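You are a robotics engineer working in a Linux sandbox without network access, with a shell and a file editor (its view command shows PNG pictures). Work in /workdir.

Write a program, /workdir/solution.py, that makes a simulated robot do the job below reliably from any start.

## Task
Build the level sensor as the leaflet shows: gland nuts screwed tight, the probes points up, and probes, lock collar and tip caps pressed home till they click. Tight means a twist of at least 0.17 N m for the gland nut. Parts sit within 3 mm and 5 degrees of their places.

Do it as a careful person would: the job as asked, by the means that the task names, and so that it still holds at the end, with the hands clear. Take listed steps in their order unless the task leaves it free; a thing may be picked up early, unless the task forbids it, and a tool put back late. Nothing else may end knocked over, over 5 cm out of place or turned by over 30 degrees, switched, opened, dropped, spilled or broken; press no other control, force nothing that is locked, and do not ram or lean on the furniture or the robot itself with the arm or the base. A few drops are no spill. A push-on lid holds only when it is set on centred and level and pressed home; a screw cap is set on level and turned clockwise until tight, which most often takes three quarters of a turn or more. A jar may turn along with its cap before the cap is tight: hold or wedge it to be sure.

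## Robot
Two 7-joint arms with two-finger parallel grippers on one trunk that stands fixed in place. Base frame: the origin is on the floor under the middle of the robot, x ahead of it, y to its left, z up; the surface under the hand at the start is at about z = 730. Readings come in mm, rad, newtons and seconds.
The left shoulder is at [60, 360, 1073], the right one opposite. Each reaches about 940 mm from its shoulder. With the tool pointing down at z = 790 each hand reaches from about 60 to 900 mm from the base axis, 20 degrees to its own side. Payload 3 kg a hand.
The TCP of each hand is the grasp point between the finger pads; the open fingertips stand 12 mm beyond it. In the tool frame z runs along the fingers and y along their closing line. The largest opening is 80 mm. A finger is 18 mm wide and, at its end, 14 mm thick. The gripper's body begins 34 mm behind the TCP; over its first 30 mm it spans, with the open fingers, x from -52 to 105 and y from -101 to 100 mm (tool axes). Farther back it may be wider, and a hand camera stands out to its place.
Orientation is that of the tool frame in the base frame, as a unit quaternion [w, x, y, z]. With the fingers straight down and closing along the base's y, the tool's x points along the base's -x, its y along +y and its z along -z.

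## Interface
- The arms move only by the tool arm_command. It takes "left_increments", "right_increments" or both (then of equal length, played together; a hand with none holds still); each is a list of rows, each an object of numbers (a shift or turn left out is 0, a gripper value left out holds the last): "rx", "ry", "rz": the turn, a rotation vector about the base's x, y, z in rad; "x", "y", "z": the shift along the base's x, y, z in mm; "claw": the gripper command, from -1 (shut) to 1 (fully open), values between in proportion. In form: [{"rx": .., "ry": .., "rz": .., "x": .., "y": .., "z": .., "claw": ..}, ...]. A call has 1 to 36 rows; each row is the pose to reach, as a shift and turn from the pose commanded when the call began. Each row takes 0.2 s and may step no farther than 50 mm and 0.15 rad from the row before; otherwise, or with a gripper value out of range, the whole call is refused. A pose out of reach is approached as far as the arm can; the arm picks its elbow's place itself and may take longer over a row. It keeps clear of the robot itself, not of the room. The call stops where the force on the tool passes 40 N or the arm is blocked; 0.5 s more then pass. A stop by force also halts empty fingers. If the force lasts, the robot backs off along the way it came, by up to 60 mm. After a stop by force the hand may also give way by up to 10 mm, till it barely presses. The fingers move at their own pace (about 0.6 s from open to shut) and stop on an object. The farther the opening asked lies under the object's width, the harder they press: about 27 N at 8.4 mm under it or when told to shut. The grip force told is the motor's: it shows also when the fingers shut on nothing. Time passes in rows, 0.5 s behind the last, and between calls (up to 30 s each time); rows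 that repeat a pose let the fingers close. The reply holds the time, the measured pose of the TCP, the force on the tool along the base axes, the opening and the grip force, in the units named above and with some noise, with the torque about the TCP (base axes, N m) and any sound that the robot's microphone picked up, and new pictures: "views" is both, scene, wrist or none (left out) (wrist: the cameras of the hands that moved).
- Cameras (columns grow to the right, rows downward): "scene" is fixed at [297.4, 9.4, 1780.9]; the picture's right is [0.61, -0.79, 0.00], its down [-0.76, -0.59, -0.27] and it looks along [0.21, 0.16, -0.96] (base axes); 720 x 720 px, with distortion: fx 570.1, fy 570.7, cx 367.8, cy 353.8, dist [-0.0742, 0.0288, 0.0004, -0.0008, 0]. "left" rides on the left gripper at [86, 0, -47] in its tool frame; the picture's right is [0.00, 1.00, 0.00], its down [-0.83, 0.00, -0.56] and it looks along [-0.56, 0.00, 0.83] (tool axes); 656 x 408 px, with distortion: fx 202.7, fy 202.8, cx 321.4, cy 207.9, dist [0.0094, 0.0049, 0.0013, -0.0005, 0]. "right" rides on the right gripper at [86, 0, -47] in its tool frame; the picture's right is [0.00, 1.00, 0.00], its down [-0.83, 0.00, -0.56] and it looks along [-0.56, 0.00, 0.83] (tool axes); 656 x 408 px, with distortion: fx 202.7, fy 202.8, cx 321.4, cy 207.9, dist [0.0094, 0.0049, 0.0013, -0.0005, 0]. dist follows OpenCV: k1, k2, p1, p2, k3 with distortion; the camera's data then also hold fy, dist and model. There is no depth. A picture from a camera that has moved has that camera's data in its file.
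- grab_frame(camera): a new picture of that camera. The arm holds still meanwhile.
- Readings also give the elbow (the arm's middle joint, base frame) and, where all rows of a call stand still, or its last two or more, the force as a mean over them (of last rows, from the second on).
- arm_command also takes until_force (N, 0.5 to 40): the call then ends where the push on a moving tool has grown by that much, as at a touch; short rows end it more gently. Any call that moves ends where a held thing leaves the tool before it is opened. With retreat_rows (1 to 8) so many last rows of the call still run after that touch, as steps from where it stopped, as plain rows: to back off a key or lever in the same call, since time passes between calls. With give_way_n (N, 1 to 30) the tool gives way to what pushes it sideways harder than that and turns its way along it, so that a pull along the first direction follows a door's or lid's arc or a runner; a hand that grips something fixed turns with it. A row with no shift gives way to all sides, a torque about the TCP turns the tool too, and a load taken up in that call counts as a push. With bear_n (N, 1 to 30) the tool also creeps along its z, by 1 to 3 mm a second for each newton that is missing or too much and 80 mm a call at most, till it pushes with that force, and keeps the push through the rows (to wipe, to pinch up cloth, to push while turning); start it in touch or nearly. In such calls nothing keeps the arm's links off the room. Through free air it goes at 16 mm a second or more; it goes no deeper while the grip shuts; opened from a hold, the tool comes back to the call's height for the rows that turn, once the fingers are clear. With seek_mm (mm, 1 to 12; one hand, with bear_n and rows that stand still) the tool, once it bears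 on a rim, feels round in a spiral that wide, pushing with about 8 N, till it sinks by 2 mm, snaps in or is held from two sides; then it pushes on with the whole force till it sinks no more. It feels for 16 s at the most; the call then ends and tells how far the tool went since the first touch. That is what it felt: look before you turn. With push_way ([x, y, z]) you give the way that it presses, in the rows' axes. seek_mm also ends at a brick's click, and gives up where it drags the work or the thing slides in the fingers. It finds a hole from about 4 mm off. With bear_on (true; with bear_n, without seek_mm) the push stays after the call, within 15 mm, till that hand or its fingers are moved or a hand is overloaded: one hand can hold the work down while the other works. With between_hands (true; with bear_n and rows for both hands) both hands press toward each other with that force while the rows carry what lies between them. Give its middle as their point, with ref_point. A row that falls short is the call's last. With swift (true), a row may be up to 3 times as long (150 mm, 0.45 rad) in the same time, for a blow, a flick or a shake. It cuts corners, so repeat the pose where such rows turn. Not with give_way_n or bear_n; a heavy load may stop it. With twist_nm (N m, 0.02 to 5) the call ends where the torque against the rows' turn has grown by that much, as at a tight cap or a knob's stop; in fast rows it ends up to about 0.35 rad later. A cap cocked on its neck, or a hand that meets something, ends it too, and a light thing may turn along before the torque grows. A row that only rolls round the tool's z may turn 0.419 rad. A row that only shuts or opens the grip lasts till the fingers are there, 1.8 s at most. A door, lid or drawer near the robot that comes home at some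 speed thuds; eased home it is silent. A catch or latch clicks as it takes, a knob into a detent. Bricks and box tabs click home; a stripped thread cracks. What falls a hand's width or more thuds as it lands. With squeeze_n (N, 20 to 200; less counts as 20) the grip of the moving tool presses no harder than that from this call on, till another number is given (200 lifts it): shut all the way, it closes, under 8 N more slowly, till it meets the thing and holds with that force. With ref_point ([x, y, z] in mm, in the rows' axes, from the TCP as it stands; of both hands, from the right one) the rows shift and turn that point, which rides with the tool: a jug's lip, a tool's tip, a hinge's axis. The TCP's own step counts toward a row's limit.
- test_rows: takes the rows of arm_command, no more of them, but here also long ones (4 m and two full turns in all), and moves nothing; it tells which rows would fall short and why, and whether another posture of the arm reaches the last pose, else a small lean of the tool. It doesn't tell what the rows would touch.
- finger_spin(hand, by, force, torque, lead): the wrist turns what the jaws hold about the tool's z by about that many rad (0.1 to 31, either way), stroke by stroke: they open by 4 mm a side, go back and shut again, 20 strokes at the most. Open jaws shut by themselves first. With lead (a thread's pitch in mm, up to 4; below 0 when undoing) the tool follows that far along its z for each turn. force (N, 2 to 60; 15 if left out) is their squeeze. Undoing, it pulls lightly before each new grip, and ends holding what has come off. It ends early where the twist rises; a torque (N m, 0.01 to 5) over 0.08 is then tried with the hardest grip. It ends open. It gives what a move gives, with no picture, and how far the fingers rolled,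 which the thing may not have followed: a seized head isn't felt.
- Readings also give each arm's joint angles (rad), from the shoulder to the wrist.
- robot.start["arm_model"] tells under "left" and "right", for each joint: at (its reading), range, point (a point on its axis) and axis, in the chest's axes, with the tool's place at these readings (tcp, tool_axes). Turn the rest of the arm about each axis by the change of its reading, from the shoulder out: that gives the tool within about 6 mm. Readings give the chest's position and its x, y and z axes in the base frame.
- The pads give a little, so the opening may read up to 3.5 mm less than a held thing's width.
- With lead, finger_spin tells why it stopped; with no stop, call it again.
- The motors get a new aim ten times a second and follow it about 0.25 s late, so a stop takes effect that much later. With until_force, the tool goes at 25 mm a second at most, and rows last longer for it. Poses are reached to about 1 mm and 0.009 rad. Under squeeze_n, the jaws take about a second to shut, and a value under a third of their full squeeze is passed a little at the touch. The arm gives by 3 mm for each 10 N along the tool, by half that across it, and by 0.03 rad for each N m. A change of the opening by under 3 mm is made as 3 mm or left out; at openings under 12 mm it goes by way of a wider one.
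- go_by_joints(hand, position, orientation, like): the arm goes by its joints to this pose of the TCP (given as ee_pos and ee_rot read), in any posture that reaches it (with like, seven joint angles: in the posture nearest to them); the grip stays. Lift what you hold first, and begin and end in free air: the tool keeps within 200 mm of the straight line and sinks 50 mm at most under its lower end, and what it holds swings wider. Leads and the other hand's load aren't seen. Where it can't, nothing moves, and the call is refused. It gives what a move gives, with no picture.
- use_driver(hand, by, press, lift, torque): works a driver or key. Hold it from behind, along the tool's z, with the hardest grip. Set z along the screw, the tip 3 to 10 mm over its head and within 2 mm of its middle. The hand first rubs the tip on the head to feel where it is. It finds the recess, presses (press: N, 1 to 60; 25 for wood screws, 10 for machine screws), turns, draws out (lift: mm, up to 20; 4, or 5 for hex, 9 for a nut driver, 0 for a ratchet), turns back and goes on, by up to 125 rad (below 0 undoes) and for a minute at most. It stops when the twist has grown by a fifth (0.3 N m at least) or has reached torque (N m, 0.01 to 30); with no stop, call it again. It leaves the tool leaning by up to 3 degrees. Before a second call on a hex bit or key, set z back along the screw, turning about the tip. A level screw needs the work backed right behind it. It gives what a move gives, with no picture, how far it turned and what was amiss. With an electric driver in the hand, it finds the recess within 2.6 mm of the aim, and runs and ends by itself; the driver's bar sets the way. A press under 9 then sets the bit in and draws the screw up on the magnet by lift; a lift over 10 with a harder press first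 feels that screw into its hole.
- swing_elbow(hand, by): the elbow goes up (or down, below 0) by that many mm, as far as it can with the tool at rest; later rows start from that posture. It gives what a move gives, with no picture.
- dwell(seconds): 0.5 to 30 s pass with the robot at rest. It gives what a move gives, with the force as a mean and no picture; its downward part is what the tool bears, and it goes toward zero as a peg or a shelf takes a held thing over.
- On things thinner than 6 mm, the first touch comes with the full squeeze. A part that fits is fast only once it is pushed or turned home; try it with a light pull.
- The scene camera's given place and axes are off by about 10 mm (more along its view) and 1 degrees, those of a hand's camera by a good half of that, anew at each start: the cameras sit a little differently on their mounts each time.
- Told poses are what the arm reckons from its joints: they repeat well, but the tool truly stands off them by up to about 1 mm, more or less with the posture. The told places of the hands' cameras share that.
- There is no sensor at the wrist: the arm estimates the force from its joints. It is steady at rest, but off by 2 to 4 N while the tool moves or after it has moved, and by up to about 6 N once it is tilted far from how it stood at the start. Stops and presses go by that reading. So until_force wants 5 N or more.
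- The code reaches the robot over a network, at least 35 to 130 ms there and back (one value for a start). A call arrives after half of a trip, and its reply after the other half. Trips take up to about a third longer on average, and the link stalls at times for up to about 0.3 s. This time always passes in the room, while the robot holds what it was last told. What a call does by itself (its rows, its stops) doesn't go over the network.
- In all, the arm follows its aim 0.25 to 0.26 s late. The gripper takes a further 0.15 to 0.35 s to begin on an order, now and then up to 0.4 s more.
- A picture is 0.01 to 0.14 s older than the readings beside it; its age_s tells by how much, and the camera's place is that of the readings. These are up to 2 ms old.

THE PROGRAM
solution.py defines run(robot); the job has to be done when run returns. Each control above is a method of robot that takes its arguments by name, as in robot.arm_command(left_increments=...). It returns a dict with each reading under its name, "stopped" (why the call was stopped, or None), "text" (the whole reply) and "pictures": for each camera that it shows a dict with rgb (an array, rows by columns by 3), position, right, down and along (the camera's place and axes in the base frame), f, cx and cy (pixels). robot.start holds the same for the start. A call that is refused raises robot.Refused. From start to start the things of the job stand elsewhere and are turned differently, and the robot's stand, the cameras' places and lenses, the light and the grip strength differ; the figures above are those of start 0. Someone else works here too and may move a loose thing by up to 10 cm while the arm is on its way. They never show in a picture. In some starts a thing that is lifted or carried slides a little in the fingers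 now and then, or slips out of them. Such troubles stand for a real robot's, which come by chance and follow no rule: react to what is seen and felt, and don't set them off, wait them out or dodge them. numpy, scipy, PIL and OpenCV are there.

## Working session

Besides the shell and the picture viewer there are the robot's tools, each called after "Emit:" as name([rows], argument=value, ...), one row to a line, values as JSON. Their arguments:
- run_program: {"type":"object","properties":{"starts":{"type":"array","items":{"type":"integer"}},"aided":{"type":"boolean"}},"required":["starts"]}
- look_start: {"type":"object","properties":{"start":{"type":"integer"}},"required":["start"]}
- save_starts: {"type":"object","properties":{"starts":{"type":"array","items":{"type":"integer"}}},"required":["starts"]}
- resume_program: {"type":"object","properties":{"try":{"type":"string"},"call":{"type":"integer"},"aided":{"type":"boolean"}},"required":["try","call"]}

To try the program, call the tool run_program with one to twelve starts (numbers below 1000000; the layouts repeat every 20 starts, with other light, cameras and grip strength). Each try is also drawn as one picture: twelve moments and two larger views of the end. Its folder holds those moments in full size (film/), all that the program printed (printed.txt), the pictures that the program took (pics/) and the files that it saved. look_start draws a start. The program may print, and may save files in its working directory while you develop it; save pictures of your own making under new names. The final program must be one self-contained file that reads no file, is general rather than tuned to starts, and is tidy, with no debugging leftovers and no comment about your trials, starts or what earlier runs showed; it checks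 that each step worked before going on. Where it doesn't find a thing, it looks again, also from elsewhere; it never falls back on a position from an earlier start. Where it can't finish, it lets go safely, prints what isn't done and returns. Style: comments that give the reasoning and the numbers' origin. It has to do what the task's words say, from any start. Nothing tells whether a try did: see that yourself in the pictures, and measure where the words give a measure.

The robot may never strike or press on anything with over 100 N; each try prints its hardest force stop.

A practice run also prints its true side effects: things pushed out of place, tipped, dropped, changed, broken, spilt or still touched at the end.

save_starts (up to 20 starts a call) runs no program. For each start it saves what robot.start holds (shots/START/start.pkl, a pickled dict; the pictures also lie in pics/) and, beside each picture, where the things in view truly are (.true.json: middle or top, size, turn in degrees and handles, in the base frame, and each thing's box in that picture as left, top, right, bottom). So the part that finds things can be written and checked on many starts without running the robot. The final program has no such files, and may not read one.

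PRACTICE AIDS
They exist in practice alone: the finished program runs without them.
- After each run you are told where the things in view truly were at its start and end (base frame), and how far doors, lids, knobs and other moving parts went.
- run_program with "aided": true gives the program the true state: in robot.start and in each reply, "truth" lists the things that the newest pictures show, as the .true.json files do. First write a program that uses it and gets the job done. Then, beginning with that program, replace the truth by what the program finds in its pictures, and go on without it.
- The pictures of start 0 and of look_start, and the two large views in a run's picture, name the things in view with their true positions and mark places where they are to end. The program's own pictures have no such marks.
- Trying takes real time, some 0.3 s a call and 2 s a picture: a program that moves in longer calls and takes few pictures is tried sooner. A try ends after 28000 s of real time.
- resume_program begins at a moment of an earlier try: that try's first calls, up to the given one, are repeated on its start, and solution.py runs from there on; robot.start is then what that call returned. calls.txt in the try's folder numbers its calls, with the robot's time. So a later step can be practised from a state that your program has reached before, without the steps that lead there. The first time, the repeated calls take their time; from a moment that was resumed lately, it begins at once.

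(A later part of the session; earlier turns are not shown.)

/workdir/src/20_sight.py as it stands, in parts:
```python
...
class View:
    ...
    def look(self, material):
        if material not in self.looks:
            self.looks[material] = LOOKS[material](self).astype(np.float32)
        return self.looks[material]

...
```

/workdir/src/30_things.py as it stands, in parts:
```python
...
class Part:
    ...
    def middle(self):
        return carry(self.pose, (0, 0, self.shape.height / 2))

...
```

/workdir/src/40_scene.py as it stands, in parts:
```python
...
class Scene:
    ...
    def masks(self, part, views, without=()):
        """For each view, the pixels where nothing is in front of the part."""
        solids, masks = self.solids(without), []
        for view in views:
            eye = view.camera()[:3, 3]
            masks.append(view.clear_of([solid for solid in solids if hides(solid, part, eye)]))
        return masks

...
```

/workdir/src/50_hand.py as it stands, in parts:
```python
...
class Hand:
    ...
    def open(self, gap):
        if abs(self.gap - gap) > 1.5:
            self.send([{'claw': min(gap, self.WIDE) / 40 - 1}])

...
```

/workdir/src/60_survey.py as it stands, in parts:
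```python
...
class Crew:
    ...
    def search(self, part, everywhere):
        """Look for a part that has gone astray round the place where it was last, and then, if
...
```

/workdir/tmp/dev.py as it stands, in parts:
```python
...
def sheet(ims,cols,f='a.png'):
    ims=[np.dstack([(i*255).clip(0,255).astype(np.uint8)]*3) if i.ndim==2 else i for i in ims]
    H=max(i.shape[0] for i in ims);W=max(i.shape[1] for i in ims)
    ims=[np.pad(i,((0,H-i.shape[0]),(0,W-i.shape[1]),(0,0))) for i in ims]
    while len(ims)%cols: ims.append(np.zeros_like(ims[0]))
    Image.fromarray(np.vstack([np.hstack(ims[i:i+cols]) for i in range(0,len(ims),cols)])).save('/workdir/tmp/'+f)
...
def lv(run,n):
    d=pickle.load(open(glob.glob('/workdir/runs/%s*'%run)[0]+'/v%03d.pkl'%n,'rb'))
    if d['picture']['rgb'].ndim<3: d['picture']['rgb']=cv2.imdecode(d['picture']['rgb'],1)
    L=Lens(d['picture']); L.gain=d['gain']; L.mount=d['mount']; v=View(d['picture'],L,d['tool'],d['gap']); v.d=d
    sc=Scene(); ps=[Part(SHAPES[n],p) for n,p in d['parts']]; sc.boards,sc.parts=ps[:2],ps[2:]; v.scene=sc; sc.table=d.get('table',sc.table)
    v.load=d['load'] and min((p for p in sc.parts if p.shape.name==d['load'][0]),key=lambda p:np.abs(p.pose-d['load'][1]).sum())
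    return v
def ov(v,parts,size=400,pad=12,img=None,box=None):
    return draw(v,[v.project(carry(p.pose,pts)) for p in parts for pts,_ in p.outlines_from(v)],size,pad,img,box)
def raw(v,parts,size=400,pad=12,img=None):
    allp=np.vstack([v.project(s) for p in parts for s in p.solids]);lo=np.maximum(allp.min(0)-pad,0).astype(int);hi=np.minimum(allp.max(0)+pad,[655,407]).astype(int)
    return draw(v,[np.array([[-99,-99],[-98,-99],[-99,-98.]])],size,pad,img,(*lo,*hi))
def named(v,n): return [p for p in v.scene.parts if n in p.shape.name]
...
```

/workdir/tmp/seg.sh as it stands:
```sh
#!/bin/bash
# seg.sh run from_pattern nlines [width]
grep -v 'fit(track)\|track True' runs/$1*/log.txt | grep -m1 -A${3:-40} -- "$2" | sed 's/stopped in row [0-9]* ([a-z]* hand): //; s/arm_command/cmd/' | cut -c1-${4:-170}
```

```bash
cd /workdir && tmp/seg.sh 020_start36 "probe slipped" 150 170 | grep -v "look v" | head -120
```

```text
 967.5 #455 MISHAP in follow the probe slipped out of the fingers
 967.5 #455 == probe at the cable gland go 1 
 967.5 #455   search probe [583.3 156.8 919.6] t0 {'everywhere': False}
 994.7 #477   best 0.74 probe [554.9 142.1 785. ] t90 err [0.9 0.1 0. ] truetilt 90
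 994.7 #477   best 0.53 probe [576.5 182.7 785. ] t90 err [22.5 40.7  0. ] truetilt 90
 994.7 #477   best 0.67 probe [542.3 118.  785. ] t90 err [-11.7 -24.    0. ] truetilt 90
 994.7 #477   best 0.14 probe [614.8 -45.4 762. ] t90 err [  60.8 -187.4  -23. ] truetilt 90
 994.7 #477   best 0.34 probe [479.4 -75.9 741. ] t90 err [ -74.6 -217.9  -44. ] truetilt 90
1004.8 #486   best 0.56 probe [557.1 145.7 781.5] t90 err [ 3.1  3.7 -3.5] truetilt 90
1016.7 #500   ends 1.07 probe [554.7 141.3 781.5] t90 err [ 0.7 -0.7 -3.5] truetilt 90 
1021.9 #506   found_in None clicks 0 0
1021.9 #506   plan left probe 126 19
1021.9 #506   pick probe [554.7 141.3 781.5] t90 
1027.5 #510     swing_elbow 0 [580.0, 187.1, 828.8] [0.8, -0.6, 1.6] 16.3 None  
1030.5 #512     fit(pick) 0.61 probe d [-0.3 -0.1  0. ] 
1036.4 #517   take probe [554.1 141.3 781.5] t90 left gap 2.6 stance [578.9 187.4 783.7] -118 0 -0 grip [-151.8    0.     1.1] up 90
1036.4 #517   offer 
1043.5 #522   regard steady 0.68 z 0.00 free 0.00 dfoot [-0.   0.4  0.5] dlean 0.1 err [ 0.9  4.3 -0.1] truetilt 180
1047.5 #527     cmd 6 [573.6, 126.9, 952.0] [-7.1, -0.9, -1.3] 2.6 TOUCH  
1056.2 #532   click 
1057.6 #534     cmd 17.0 [573.1, 128.3, 917.2] [-4.6, -2.5, 0.8] 2.6 TOUCH  
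1065.8 #537 MISHAP in click the probe at the cable gland did not click
1065.8 #537 == probe at the cable gland go 2 
1065.8 #537   offer 
1068.7 #542   regard steady 0.71 z 0.00 free 0.00 dfoot [-0.  -0.1  0.7] dlean 0.1 err [ 0.2  4.1 -8.5] truetilt 179
1075.5 #547   click 
1085.0 #552 MISHAP in click the probe at the cable gland did not click
1085.0 #552 == probe at the cable gland go 3 
1085.0 #552   offer 
1087.8 #557   regard steady 0.69 z 0.00 free 0.00 dfoot [-0.  -0.   0.3] dlean 0.1 err [  0.1   4.6 -16.9] truetilt 177
1094.6 #562   click 
1104.0 #567 MISHAP in click the probe at the cable gland did not click
1104.0 #567 == probe at the cable gland go 4 
1104.0 #567   set_down 
1111.3 #572     cmd 6 [649.1, 286.3, 742.4] [-0.1, 1.1, 1.1] 2.6 TOUCH  
1115.0 #573   release [649.2 286.3 742.3] -150 1
1115.0 #573 == probe at the cable gland go 5 
1123.8 #581   found_in None clicks 0 0
1137.1 #593   best 0.53 probe [687.8 549.4 842.5] t0 err [-1.2 -0.6  0.5] truetilt 1
1137.1 #593   plan left probe 238 1
1137.1 #593   pick probe [687.8 549.4 842.5] t0 
1145.2 #599     fit(pick) 0.63 probe d [-0.3  0.3  0. ] 
1151.2 #604   take probe [687.4 549.5 842.5] t0 left gap 3.2 stance [688.1 549.3 922.8] -30 -0 -0 grip [  0.8   0.  179.8] up -0
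1151.2 #604   offer 
1158.6 #609   regard steady 0.88 z 0.00 free 0.00 dfoot [-0.5  0.8  0. ] dlean 0.0 err [ 0.4  1.6 -0.3] truetilt 1
1159.7 #611     cmd 6 [573.8, 129.4, 979.3] [-0.2, 1.9, 0.2] 3.2 TOUCH  
1167.8 #616   click 
1169.2 #618     cmd 19.0 [574.8, 130.2, 946.0] [-0.2, -0.2, -3.6] 3.2 TOUCH snap 
1173.8 #619   release [575.2 130.  946.1] -92 0
1173.8 #619 == probe at the cable gland go 6 
1181.0 #627 DONE probe at the cable gland
1181.0 #627 STATE 6
1181.0 #627 == probe in the middle go 0 
1192.4 #637   best 0.69 probe [690.  599.8 842.5] t0 err [ 0.  -0.2  0.5] truetilt 0
1192.4 #637   plan left probe 230 1
1192.4 #637   pick probe [690.  599.8 842.5] t0 
1201.8 #643     fit(pick) 0.74 probe d [-0.1  0.1  0. ] 
1207.8 #648   take probe [689.9 599.6 842.5] t0 left gap 3.2 stance [690.1 599.9 923.6] -10 -0 -0 grip [  1.    0.  180.6] up -0
1207.8 #648   offer 
1215.5 #653   regard steady 0.90 z 0.00 free 0.00 dfoot [-0.2  0.3  0. ] dlean -0.0 err [0.5 0.4 0.1] truetilt 0
1222.2 #658   click 
1223.6 #660     cmd 21.0 [528.7, 130.8, 946.1] [-2.5, 1.1, 19.3] 3.2 None snap 
1228.9 #662   release [527.9 130.4 946.2] -93 -0
1228.9 #662 == probe in the middle go 1 
1236.2 #670 DONE probe in the middle
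1236.2 #670 STATE 7
1236.2 #670 == probe on the outer stud go 0 
1257.0 #684   best 0.48 probe [600.6 257.4 732. ] t90 err [-18.4 -11.6   0. ] truetilt 90
1274.6 #699   ends 1.16 probe [619.3 268.1 732. ] t90 err [ 0.3 -0.9  0. ] truetilt 90 
1274.6 #699   plan left probe 40 42
1274.6 #699   plan right probe 0 inf
1274.6 #699   pick probe [619.3 268.1 732. ] t90 
1284.6 #705     fit(pick) 0.45 probe d [-0.3  0.3  0. ] 
1289.8 #709   take probe [619.1 268.1 732. ] t90 left gap 2.6 stance [665.6 294.9 742.2] 30 -0 -0 grip [-45.8   0.   10.3] up 90
1289.8 #709   offer 
1299.4 #714   regard steady 0.84 z 0.00 free 0.00 dfoot [-0.   0.5 -0. ] dlean 0.0 err [ 0.6  0.5 -0.5] truetilt 0
1306.2 #719   click 
1307.5 #721     cmd 19.0 [481.0, 123.1, 811.6] [-4.0, 0.4, 0.8] 2.6 TOUCH snap 
1311.5 #722   release [481.  123.1 811.5] -92 90
1311.5 #722 == probe on the outer stud go 1 
1322.8 #730 DONE probe on the outer stud
1322.8 #730 STATE 8
1322.8 #730 == yellow sleeve on the outer stud go 0 
1348.3 #749   best 0.73 yellow sleeve [ 695.7 -139.9  799.5] t0 err [ 0.7  0.1 -0.5] truetilt 0
1348.3 #749   plan right yellow sleeve 494 16
1348.3 #749   pick yellow sleeve [ 695.7 -139.9  799.5] t0 
1354.7 #754     fit(pick) 0.87 yellow sleeve d [-0.   0.4  0. ] 
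1360.6 #759   take yellow sleeve [ 695.9 -139.6  799.5] t0 right gap 10.6 stance [ 696.2 -139.6  856.3] 70 0 0 grip [ -0.    0.  117.8] up 0
1360.6 #759   offer 
1367.9 #764   regard steady 0.73 z 0.73 free 0.73 dfoot [-0.2 -0.6 -0. ] dlean 0.4 err [ 0.2  0.6 -0.8] truetilt 0
1371.9 #766   lay 
1380.7 #768   release [481.1 133.8 933.5] 118 0
1380.7 #768 == yellow sleeve on the outer stud go 1 
1388.0 #776   found_in (array([ 0.1, -0.1, -0.4]), 't0.2', 'err [ 0.2  0.1 -0.4] truetilt 0') clicks 3 0
1388.0 #776 DONE yellow sleeve on the outer stud
1388.0 #776 STATE 9
```

```bash
cd /workdir && tmp/seg.sh 020_start43 "gasket slipped" 70 170 | grep -v "look v" | head -50; echo ....; grep -B22 -A12 "was not where it had been" runs/020_start43/log.txt | cut -c1-170; echo ...;  grep -B12 -A12 "MISHAP.*passed its limit" runs/020_start43/log.txt | cut -c1-170
```

```text
 116.2 #93 MISHAP in follow the gasket slipped out of the fingers
 116.2 #93 == gasket go 1 
 116.2 #93   search gasket [469.9 110.9 806.9] t0 {'everywhere': False}
 121.4 #97     swing_elbow 0 [352.5, 402.6, 1110.1] [-1.4, -1.3, 0.0] 80.0 None  
 140.9 #115   best 0.86 gasket [470.5  97.9 789.7] t44 err [-0.5  0.9 -0.3] truetilt 44
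 140.9 #115   best 0.32 gasket [470.1 102.2 818.7] t61 err [-0.9  5.2 28.7] truetilt 44
 140.9 #115   best 0.00 gasket [494.8 104.1 795.5] t0 err [23.8  7.1  5.5] truetilt 44
 140.9 #115   best 0.01 gasket [441.3 100.7 795.5] t0 err [-29.7   3.7   5.5] truetilt 44
 140.9 #115   best 0.00 gasket [517.   85.2 775.5] t0 err [ 46.  -11.8 -14.5] truetilt 44
 147.9 #121   best 0.85 gasket [470.8  98.  789.6] t44 err [-0.2  1.  -0.4] truetilt 44
 152.6 #127   found_in None clicks 0 0
 152.6 #127   plan left gasket 0 inf
 152.6 #127   plan right gasket 0 inf
 152.6 #127   make_room gasket [470.8  98.  789.6] t44 
 152.6 #127   shove gasket [470.8  98.  789.6] t44 
 172.0 #135 MISHAP in make_room the gasket was hard to get at
 172.0 #135 == gasket go 2 
 172.0 #135   search gasket [470.8  98.  789.6] t44 {'everywhere': False}
 182.3 #145     swing_elbow 0 [330.1, -379.0, 1101.1] [0.1, -0.3, 0.5] 80.0 None  
 205.1 #158   best 0.75 gasket [469.8 111.2 775.5] t0 err [-0.2  0.2 -0.5] truetilt 0
 205.1 #158   best 0.75 gasket [469.8 111.2 775.5] t0 err [-0.2  0.2 -0.5] truetilt 0
 205.1 #158   best 0.00 gasket [483.8  98.4 795.5] t0 err [ 13.8 -12.6  19.5] truetilt 0
 205.1 #158   best 0.00 gasket [429.1 108.3 795.5] t0 err [-40.9  -2.7  19.5] truetilt 0
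 205.1 #158   best 0.00 gasket [439.5  96.4 775.5] t0 err [-30.5 -14.6  -0.5] truetilt 0
 212.3 #164   best 0.67 gasket [469.7 111.  775.5] t0 err [-0.3  0.  -0.5] truetilt 0
 217.0 #170   found_in (array([-0.8, -0. , -0. ]), 't1.3', 'err [-0.3 -0.4 -0. ] truetilt 0') clicks 0 0
 217.0 #170 DONE gasket
 217.0 #170 STATE 1
 217.0 #170 == mounting plate go 0 
 227.5 #178   best 0.80 mounting plate [564.1 465.7 753.5] t0 err [-0.9  0.7  0.5] truetilt 0
 227.5 #178   plan left mounting plate 46 141
 227.5 #178   plan right mounting plate 0 inf
 227.5 #178   pick mounting plate [564.1 465.7 753.5] t0 
 233.9 #183     swing_elbow 0 [564.2, 407.0, 918.8] [-2.6, -1.5, 0.2] 62.0 None  
 237.6 #185     fit(pick) 0.53 mounting plate d [ 0.3 -0.5  0. ] 
 241.3 #187   take mounting plate [564.4 465.2 753.5] t0 left gap 50.0 stance [564.7 406.9 759.9] -90 -0 0 grip [58.3  0.   8.9] up -0
 241.3 #187   set_down 
 248.8 #192     cmd 6 [492.1, 407.6, 761.3] [-1.2, -3.0, -1.4] 49.8 TOUCH  
 252.5 #193   release [492.2 407.7 761.3] -90 0
 252.5 #193 == mounting plate go 1 
 252.5 #193   found_in None clicks 0 0
 259.4 #201   best 0.76 mounting plate [491.5 467.7 753.5] t0 err [-0.5  0.7  0.5] truetilt 0
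 259.4 #201   plan left mounting plate 78 11
 259.4 #201   pick mounting plate [491.5 467.7 753.5] t0 
 264.0 #205     fit(pick) 0.62 mounting plate d [-0.2 -0.4  0. ] 
....
1441.5 #685 == red sleeve in the middle go 2 
1441.5 #685   found_in None clicks 3 0
1445.5 #690   look v124 right [ 605.2 -339.8  801.2] 90 0 q [-0.1  0.5  0.1  2.2 -0.1  0.5 -1.5]
1448.8 #693   look v125 right [ 628.9 -357.7  801.8] 15 -0 q [ 0.2  0.5 -0.1  2.1  0.2  0.5 -0.4]
1452.0 #696   look v126 right [ 617.  -386.6  801.7] -60 -0 q [ 0.4  0.5 -0.4  2.2  0.4  0.5  0.7]
1452.0 #696   best 0.78 red sleeve [ 604.1 -364.6  735.8] t90 err [ 0.1 -0.6 -0.2] truetilt 90
1452.0 #696   plan right red sleeve 354 56
1452.0 #696   plan left red sleeve 0 inf
1452.0 #696   pick red sleeve [ 604.1 -364.6  735.8] t90 
1458.1 #700   look v127 right [ 604.7 -411.9  768.5] -90 48 q [-0.2  0.7 -0.2  1.9  1.   1.1  0.5]
1458.1 #700     fit(pick) 0.81 red sleeve d [-1.   0.3  0. ] 
1464.4 #705   take red sleeve [ 602.9 -364.4  735.8] t90 right gap 10.5 stance [ 603.2 -412.4  746. ] -90 48 -0 grip [-16.3   0.   -2.8] up 138
1464.4 #705   offer 
1474.7 #710   look v128 right [ 474.1   98.2 1084.8] 87 -42 q [ 0.4  0.   0.4  2.2  0.9  0.6 -1.5]
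1474.7 #710   regard steady 0.62 z 0.83 free 0.83 dfoot [-4.6 -0.6  3.3] dlean 2.7 err [ 0.5 -4.7  0.4] truetilt 172
1474.7 #710     fit(track) 0.00 sensor head d [0. 0. 0.] 
1474.7 #710   track False [474.4 108.4 730. ] -2.8
1474.7 #710   find_again 
1478.2 #714   look v129 right [ 475.2   88.3 1011.5] 90 -0 q [ 0.6  0.3  0.3  1.9 -0.1  1.  -0.7]
1481.5 #717   look v130 right [ 541.8   90.3 1011.4] 165 0 q [ 0.4  0.4  0.4  1.7 -0.2  1.1 -2. ]
1484.8 #720   look v131 right [ 484.7  126.2 1011.3] 240 -0 q [ 0.3  0.4  0.6  1.7 -0.3  1.1 -3.2]
1492.5 #723   look v132 right [ 406.8   90.1 1011.3] 16 0 q [ 0.6  0.1  0.3  2.1 -0.   0.9  0.7]
1492.5 #723 MISHAP in find_again the sensor head was not where it had been
1492.5 #723 == red sleeve in the middle go 3 
1492.5 #723   offer 
1497.2 #727   look v133 right [ 473.7   97.3 1085.3] 88 -39 q [ 0.5  0.   0.3  2.2  0.9  0.6 -1.4]
1497.2 #727   regard steady 0.65 z 0.84 free 0.84 dfoot [-8.7  0.4  7.4] dlean 8.4 err [ 0.3 -2.5 -0.6] truetilt 174
1497.2 #727     fit(track) 0.00 sensor head d [0. 0. 0.] 
1497.2 #727   track False [474.4 108.4 730. ] -2.8
1504.5 #732   lay 
1513.5 #734   release [473.9 102.1 928. ] 87 -31
1513.5 #734 == red sleeve in the middle go 4 
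1518.7 #739   look v134 right [ 474.   133.5 1019.7] 90 0 q [ 0.7  0.3  0.1  1.7 -0.1  1.1 -0.7]
1521.9 #742   look v135 right [ 450.8  114.9 1019.1] 165 0 q [ 0.6  0.3  0.3  1.9 -0.1  1.  -1.9]
1521.9 #742     fit(track) 0.70 sensor head d [0.2 0.7 0. ] 
...
1618.8 #816 DONE spacer bar
1618.8 #816 STATE 12
1618.8 #816 == lock collar in the middle go 0 
1626.0 #820   look v149 right [ 455.  -201.3  773.6] 105 0 q [ 0.5  0.3 -0.1  2.6  0.1  0.2 -1.5]
1629.2 #823   look v150 right [ 482.9 -212.7  774.8] 30 -1 q [ 0.7  0.4 -0.3  2.5  0.5  0.2 -0.5]
1632.5 #826   look v151 right [ 478.5 -241.8  773.6] -45 0 q [ 0.9  0.4 -0.5  2.5  0.8  0.3  0.5]
1632.5 #826   best 0.57 lock collar [ 461.2 -224.7  744. ] t0 
1632.5 #826   plan right lock collar 116 5
1632.5 #826   pick lock collar [ 461.2 -224.7  744. ] t0 
1638.6 #830   look v152 right [ 461.5 -225.8  774.9] 40 0 q [ 0.6  0.4 -0.2  2.6  0.4  0.2 -0.6]
1638.6 #830     fit(pick) 0.75 lock collar d [-0.   0.1  0. ] 
1643.5 #835     arm_command 0 [460.4, -224.7, 754.6] [-1.6, -0.9, 1.8] 15.0 stopped in row 1 (right hand): the force on the tool passed its limit at 40 N (the readings ar
1644.5 #835 MISHAP in take the right arm was stopped: stopped in row 1 (right hand): the force on the tool passed its limit at 40 N (the readings are from after the stop)
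1644.5 #835 == lock collar in the middle go 1 
1652.6 #840   look v153 right [ 492.3  127.3 1019.8] 45 0 q [ 1.   0.4 -0.2  1.7  0.1  1.1 -0. ]
1655.9 #843   look v154 right [ 461.6  130.4 1019.6] 120 -0 q [ 0.9  0.3 -0.   1.8  0.   1.  -1.2]
1655.9 #843     fit(track) 0.68 sensor head d [ 0.2 -0.6  0. ] 
1655.9 #843   track True [474.3 108.5 730. ] -2.9
1655.9 #843   found_in None clicks 3 0
1663.0 #847   look v155 right [ 448.7 -202.8  775.1] 120 0 q [ 0.6  0.3 -0.2  2.6  0.3  0.2 -1.9]
1666.3 #850   look v156 right [ 478.8 -207.   773.5] 45 -0 q [ 0.9  0.4 -0.4  2.5  0.6  0.3 -0.9]
1669.6 #853   look v157 right [ 482.8 -237.   774.7] -30 0 q [ 1.1  0.5 -0.7  2.5  0.9  0.4  0.2]
1669.6 #853   best 0.61 lock collar [ 460.8 -225.2  744. ] t0 
1669.6 #853   plan right lock collar 117 7
1669.6 #853   pick lock collar [ 460.8 -225.2  744. ] t0 
```

```bash
cd /workdir && for s in "26:collar is not where" "45:no longer where" "35:cap is no longer" "28:no longer where"; do r=${s%%:*}; echo "#### $s"; grep -v "look v\|track" runs/020_start$r/log.txt | grep -m1 -B6 -A14 "${s#*:}" | cut -c1-170; done; for s in "32:hard to get" "35:hard to get" "36:hard to get"; do r=${s%%:*}; echo "#### $s"; grep -v "look v\|track" runs/020_start$r/log.txt | grep -m1 -B14 -A14 "${s#*:}" | cut -c1-170; done
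```

```text
#### 26:collar is not where
1156.2 #613 == spacer bar go 1 
1163.5 #621   found_in (array([-0.2,  0.6, -0.2]), 't0.7', 'err [ 0.2 -0.2  0.3] truetilt 0') clicks 3 0
1163.5 #621 DONE spacer bar
1163.5 #621 STATE 12
1163.5 #621 == lock collar in the middle go 0 
1178.4 #632   best 0.00 lock collar [ 503.1 -214.5  744. ] t0 
1178.4 #632 MISHAP in build_in the lock collar is not where it was
1178.4 #632 == lock collar in the middle go 1 
1178.4 #632   search lock collar [ 503.1 -214.5  744. ] t0 {'everywhere': False}
1202.2 #652   best 0.71 lock collar [ 438.3 -150.8  744. ] t0 
1202.2 #652   best 0.00 lock collar [479.3 -96.3 744. ] t0 
1212.9 #662   best 0.68 lock collar [ 439.2 -150.7  744. ] t0 
1222.6 #669   found_in None clicks 3 0
1222.6 #669   plan right lock collar 76 5
1222.6 #669   pick lock collar [ 439.2 -150.7  744. ] t0 
1231.0 #674     fit(pick) 0.78 lock collar d [0.8 0.4 0. ] 
1237.2 #679   take lock collar [ 440.3 -150.9  744. ] t0 right gap 15.3 stance [ 440.3 -150.9  753.2] 30 -0 0 grip [-0.   0.  14.2] up -0
1237.2 #679   offer 
1243.6 #684   regard steady 0.43 z 0.55 free 0.55 dfoot [-0.   0.  -2.3] dlean 0.0 
1248.7 #687   click 
1249.9 #689     arm_command 20.0 [422.7, 112.5, 945.6] [-1.2, -0.3, 1.1] 15.3 stopped in row 12 (right hand): TOUCH snap 
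#### 45:no longer where
 545.3 #259 STATE 4
 545.3 #259 == gland nut on the outer stud go 0 
 557.5 #271   best 0.38 gland nut [ 486.4 -142.1  748. ] t0 err [-15.6 -25.1   0. ] truetilt 0
 557.5 #271   plan right gland nut 227 5
 557.5 #271   pick gland nut [ 486.4 -142.1  748. ] t0 
 564.0 #277     fit(pick) 0.00 gland nut d [-0.5  1.1  0. ] 
 564.0 #277 MISHAP in pick the gland nut is no longer where it was
 564.0 #277 == gland nut on the outer stud go 1 
 572.8 #285   found_in None clicks 0 0
 583.9 #296   best 0.68 gland nut [ 502.3 -116.7  748. ] t0 err [0.3 0.3 0. ] truetilt 0
 583.9 #296   plan right gland nut 71 7
 583.9 #296   pick gland nut [ 502.3 -116.7  748. ] t0 
 589.5 #301     fit(pick) 0.70 gland nut d [-0.4 -0.2  0. ] 
 595.3 #306   take gland nut [ 502.  -116.9  748. ] t0 right gap 22.9 stance [ 502.3 -116.5  757. ] 50 0 0 grip [ 0.4  0.  18. ] up 0
 595.3 #306   offer 
 600.7 #311   regard steady 0.69 z 0.72 free 0.73 dfoot [ 0.4 -0.   0. ] dlean 0.0 err [ 0.1 -0.  -0. ] truetilt 0
 604.8 #316     arm_command 6 [567.1, 140.7, 810.1] [-1.3, -0.2, -0.2] 22.9 stopped in row 9 (right hand): TOUCH  
 608.9 #319     arm_command 6 [566.6, 140.0, 806.5] [-0.7, 0.1, -0.6] 22.9 stopped in row 5 (right hand): TOUCH  
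 610.7 #319   screw 
 612.5 #321   release [566.5 139.7 805.6] 61 1
 616.3 #326     finger_spin 0 [566.5, 139.8, 802.9] [0.3, -1.0, -0.5] 36.7 None  17.977
#### 35:cap is no longer
1400.6 #834 == tip cap on the outer stud go 0 
1415.3 #845   best 0.74 tip cap [ 753.4 -208.9  735.8] t90 err [ 0.4 -0.9 -0.2] truetilt 90
1415.3 #845   plan right tip cap 27 208
1415.3 #845   plan left tip cap 0 inf
1415.3 #845   pick tip cap [ 753.4 -208.9  735.8] t90 
1428.4 #851     fit(pick) 0.02 tip cap d [-0.1  0.4  0. ] 
1428.4 #851 MISHAP in pick the tip cap is no longer where it was
1428.4 #851 == tip cap on the outer stud go 1 
1440.1 #859   found_in None clicks 6 0
1454.8 #870   best 0.73 tip cap [ 753.4 -208.9  735.8] t90 err [ 0.4 -0.9 -0.2] truetilt 90
1454.8 #870   plan right tip cap 25 183
1454.8 #870   plan left tip cap 0 inf
1454.8 #870   pick tip cap [ 753.4 -208.9  735.8] t90 
1468.0 #876     fit(pick) 0.06 tip cap d [1.5 0.7 0. ] 
1473.9 #881   take tip cap [ 753.4 -208.9  735.8] t90 right gap 21.4 stance [ 758.9 -207.   742.4] 193 0 0 grip [ -5.8 -10.4   6.6] up 117
1473.9 #881   set_down 
1475.3 #884     arm_command 0 [649.7, -273.0, 812.4] [0.8, -0.2, 0.8] 0.0 stopped in row 12 (right hand): the held thing left the tool; the commanded pose is now the meas
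1480.3 #885 MISHAP in follow the tip cap slipped out of the fingers
1480.3 #885 == tip cap on the outer stud go 2 
1480.3 #885   search tip cap [ 646.3 -268.4  805.8] t90 {'everywhere': False}
1507.5 #906   best 0.76 tip cap [ 660.9 -253.8  744.8] t90 err [-0.1  0.2 -0.2] truetilt 88
#### 28:no longer where
 555.5 #366 == gland nut in the middle go 0 
 569.4 #379   best 0.68 gland nut [717.6 177.9 739.3] t178 err [-0.4  0.9  0.3] truetilt 180
 569.4 #379   plan left gland nut 269 200
 569.4 #379   plan right gland nut 0 inf
 569.4 #379   pick gland nut [717.6 177.9 739.3] t178 
 575.9 #385     fit(pick) 0.00 gland nut d [0. 0. 0.] 
 575.9 #385 MISHAP in pick the gland nut is no longer where it was
 575.9 #385 == gland nut in the middle go 1 
 584.4 #393   found_in None clicks 0 0
 598.6 #404   best 0.60 gland nut [513.6 -44.2 742.6] t27 err [-0.4  0.8 -0.4] truetilt 28
 598.6 #404   plan right gland nut 599 14
 607.7 #411   pick gland nut [513.6 -44.2 742.6] t27 
 614.0 #416     fit(pick) 0.57 gland nut d [ 0.4 -0.2  0. ] 
 620.2 #421   take gland nut [514.  -44.1 742.6] t27 right gap 22.9 stance [511.4 -44.3 751.6] 6 0 -0 grip [-6.7  0.  17. ] up 27
 620.2 #421   offer 
 627.3 #426   regard steady 0.63 z 0.65 free 0.65 dfoot [ 0.1 -0.2  0. ] dlean 0.0 err [-0.4  0.8 -1.2] truetilt 3
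 634.0 #431   screw 
 635.8 #433   release [564.3 203.5 805.8] 134 27
 639.4 #437     swing_elbow 0 [564.9, 201.9, 830.0] [-1.3, -0.2, -1.0] 32.9 None  
 645.8 #443     finger_spin 0 [566.0, 201.6, 800.1] [-0.5, 0.3, -1.3] 37.4 None  18.326
 709.8 #444     finger_spin 0 [565.9, 201.2, 797.3] [-0.8, -0.3, -1.9] 36.6 the twist at the wrist rose to the torque asked for  6.807
#### 32:hard to get
1458.8 #812   offer 
1466.9 #817   regard steady 0.50 z 0.49 free 0.49 dfoot [ 0.  -0.2 -0.4] dlean 0.0 err [-0.1  0.1  0.3] truetilt 0
1473.5 #822   click 
1473.5 #823     arm_command 18.0 [419.1, 250.8, 960.8] [2.4, -1.9, 2.9] 11.0 stopped in row 10 (left hand): TOUCH snap 
1477.2 #824   release [418.5 250.  960.8] -93 -90
1477.2 #824 == tip cap in the middle go 1 
1487.0 #832 DONE tip cap in the middle
1487.0 #832 STATE 15
1487.0 #832 == tip cap on the outer stud go 0 
1516.5 #852   best 0.51 tip cap [644.8 -75.6 735.8] t90 err [-0.2  0.4 -0.2] truetilt 88
1516.5 #852   plan right tip cap 0 inf
1516.5 #852   plan left tip cap 0 inf
1516.5 #852   make_room tip cap [644.8 -75.6 735.8] t90 
1516.5 #852   shove tip cap [644.8 -75.6 735.8] t90 
1537.3 #860 MISHAP in make_room the tip cap was hard to get at
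1537.3 #860 == tip cap on the outer stud go 1 
1537.3 #860   search tip cap [644.8 -75.6 735.8] t90 {'everywhere': False}
1542.9 #865     swing_elbow 0 [424.6, -173.4, 1109.5] [0.5, -1.3, 0.4] 80.0 None  
1566.8 #883   best 0.75 tip cap [664.2  44.5 735.8] t90 err [-0.8  0.5 -0.2] truetilt 90
1566.8 #883   best 0.00 tip cap [530.1  53.8 750. ] t0 err [-134.9    9.8   14. ] truetilt 90
1566.8 #883   best 0.75 tip cap [664.2  44.5 735.8] t90 err [-0.8  0.5 -0.2] truetilt 90
1566.8 #883   best 0.12 tip cap [592.5  25.5 744.8] t90 err [-72.5 -18.5   8.8] truetilt 90
1566.8 #883   best 0.75 tip cap [664.2  44.5 735.8] t90 err [-0.8  0.5 -0.2] truetilt 90
1578.2 #893   best 0.77 tip cap [664.5  44.2 735.8] t90 err [-0.5  0.2 -0.2] truetilt 90
1588.2 #900   found_in None clicks 6 0
1588.2 #900   plan right tip cap 148 81
1588.2 #900   plan left tip cap 235 49
1597.4 #905     swing_elbow 0 [443.3, 244.8, 1026.6] [0.2, 1.5, -0.4] 80.0 None  
1602.0 #909   pick tip cap [664.5  44.2 735.8] t90 
#### 35:hard to get
 612.2 #326   make_room gland nut [ 734.2 -134.4  748. ] t0 
 612.2 #326   plan right gland nut 52 9
 612.2 #326   plan right gland nut 0 inf
 612.2 #326   plan right gland nut 0 inf
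 612.2 #326   plan right gland nut 14 10
 612.2 #326   plan right gland nut 2 53
 612.2 #326   plan right gland nut 0 inf
 612.2 #326   plan right gland nut 0 inf
 612.2 #326   plan right gland nut 0 inf
 626.0 #337   best 0.73 green sleeve [ 695.3 -135.4  799.2] t0 err [ 0.3 -0.4 -0.8] truetilt 0
 626.0 #337   plan right green sleeve 240 1
 626.0 #337   pick green sleeve [ 695.3 -135.4  799.2] t0 
 632.7 #343     fit(pick) 0.77 green sleeve d [-0.1  0.3  0. ] 
 638.7 #348   take green sleeve [ 695.7 -135.1  799.2] t0 right gap 11.3 stance [ 695.4 -134.8  856.4] 90 -0 -0 grip [  0.4   0.  118.2] up -0
 638.7 #348 MISHAP in make_room the gland nut was hard to get at
 638.7 #348 == gland nut on the outer stud go 1 
 638.7 #348   set_down 
 645.2 #353     arm_command 6 [485.8, -370.2, 847.7] [-1.4, -0.6, -0.7] 11.3 stopped in row 10 (right hand): TOUCH  
 648.8 #354   release [ 485.8 -370.2  847.7] 30 -0
 659.2 #363   found_in None clicks 0 0
 676.6 #377   best 0.74 gland nut [ 734.1 -134.5  748. ] t0 err [ 0.1 -0.5  0. ] truetilt 0
 676.6 #377   plan right gland nut 30 14
 676.6 #377   plan left gland nut 0 inf
 676.6 #377   pick gland nut [ 734.1 -134.5  748. ] t0 
 685.2 #383     fit(pick) 0.67 gland nut d [-0.7  0.1  0. ] 
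 688.0 #385   take gland nut [ 733.4 -134.6  748. ] t0 right gap 22.6 stance [ 733.1 -134.6  757.4] 10 0 -0 grip [-0.3  0.  18.4] up 0
 688.0 #385   offer 
 695.2 #390   regard steady 0.19 z 0.64 free 0.75 dfoot [ 0.  -0.4  3.4] dlean 0.0 err [ 0.5 -0.3 -0.5] truetilt 0
 699.3 #395     arm_command 6 [480.2, 133.5, 810.2] [-0.2, -1.0, -0.9] 22.2 stopped in row 9 (right hand): TOUCH  
#### 36:hard to get
 704.9 #334   plan left gland nut 0 inf
 704.9 #334   make_room gland nut [727.4 -92.  748. ] t0 
 704.9 #334   plan right gland nut 38 10
 704.9 #334   plan right gland nut 0 inf
 704.9 #334   plan right gland nut 0 inf
 704.9 #334   plan right gland nut 7 15
 704.9 #334   plan right gland nut 0 inf
 704.9 #334   plan right gland nut 0 inf
 704.9 #334   plan right gland nut 0 inf
 718.4 #345   best 0.68 green sleeve [695.7 -85.  799.8] t0 err [ 0.7 -0.  -0.2] truetilt 0
 718.4 #345   plan right green sleeve 230 2
 718.4 #345   pick green sleeve [695.7 -85.  799.8] t0 
 725.8 #351     fit(pick) 0.77 green sleeve d [0.3 0.2 0. ] 
 731.7 #356   take green sleeve [695.4 -85.  799.8] t0 right gap 10.6 stance [695.5 -84.5 857. ] 110 -0 0 grip [  0.6   0.  118.2] up -0
 731.7 #356 MISHAP in make_room the gland nut was hard to get at
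 731.7 #356 == gland nut on the outer stud go 1 
 731.7 #356   set_down 
 739.5 #361     arm_command 6 [515.7, 281.1, 848.1] [-0.5, 1.9, -1.3] 10.6 stopped in row 10 (right hand): TOUCH  
 743.8 #362   release [515.  280.1 847.9] 90 -0
 752.5 #371   found_in None clicks 0 0
 766.4 #383   best 0.50 gland nut [727.1 -92.  748. ] t0 err [ 0.1 -0.   0. ] truetilt 0
 766.4 #383   plan right gland nut 7 15
 766.4 #383   plan left gland nut 0 inf
 766.4 #383   pick gland nut [727.1 -92.  748. ] t0 
 773.3 #389     fit(pick) 0.66 gland nut d [ 0.2 -0.2  0. ] 
 779.3 #394   take gland nut [727.3 -92.4 748. ] t0 right gap 23.0 stance [727.5 -92.4 756.8] 10 12 -0 grip [-3.5  0.  17.5] up 12
 779.3 #394   offer 
 787.0 #399   regard steady 0.63 z 0.65 free 0.65 dfoot [-0.1 -0.4  0.7] dlean 0.0 err [ 0.   0.3 -0.9] truetilt 0
 791.0 #404     arm_command 6 [481.0, 133.4, 806.7] [-1.5, 0.8, -0.3] 23.0 stopped in row 9 (right hand): TOUCH  
```

```bash
cd /workdir && grep -B3 "fit(pick) 0.0[26] tip" runs/020_start35/log.txt | cut -c1-150; grep -h "fit(pick)" runs/020_*/log.txt | awk '{print $4,$5,$6}' | sort -n | head -24 | tr '\n' ';'; cat > tmp/t68.py <<'E'
exec(open('/workdir/tmp/dev.py').read())
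import re
L=open('runs/020_start35/log.txt').read().split('\n')
ims=[]
for i,l in enumerate(L):
    if re.search(r'fit\(pick\) 0.0[26] tip',l):
        n=int(re.search(r'v(\d+)',L[i-1]).group(1)); v=lv('020_start35',n); p=max(named(v,'cap'),key=lambda p:p.middle[0]); print(n)
        m=v.scene.masks(p,[v],[p])[0]
        ims+=[ov(v,[p],400,60),raw(v,[p],400,60,v.look('black')),raw(v,[p],400,60,m.astype(float))]
sheet(ims,3)
E
python tmp/t68.py
```

```text
1415.3 #845   plan left tip cap 0 inf
1415.3 #845   pick tip cap [ 753.4 -208.9  735.8] t90 
1428.4 #851   look v153 right [ 759.  -207.3  764.6] 193 0 q [-0.1  1.   0.4  1.4 -0.4  0.8 -2.9]
1428.4 #851     fit(pick) 0.02 tip cap d [-0.1  0.4  0. ] 
--
1454.8 #870   plan left tip cap 0 inf
1454.8 #870   pick tip cap [ 753.4 -208.9  735.8] t90 
1468.0 #876   look v159 right [ 759.6 -207.7  763.9] 193 0 q [-0.2  1.   0.5  1.4 -0.6  0.8 -2.9]
1468.0 #876     fit(pick) 0.06 tip cap d [1.5 0.7 0. ] 
0.00 gland nut;0.00 gland nut;0.00 gland nut;0.02 tip cap;0.05 sensor head;0.06 sensor head;0.06 tip cap;0.32 tip cap;0.37 sensor head;0.45 probe d;0.47 sensor head;0.47 sensor head;0.47 tip cap;0.48 gland nut;0.48 gland nut;0.50 lock collar;0.50 spacer bar;0.51 gland nut;0.51 mounting plate;0.51 sensor head;0.52 sensor head;0.53 gland nut;0.53 mounting plate;0.53 mounting plate;153
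159
```

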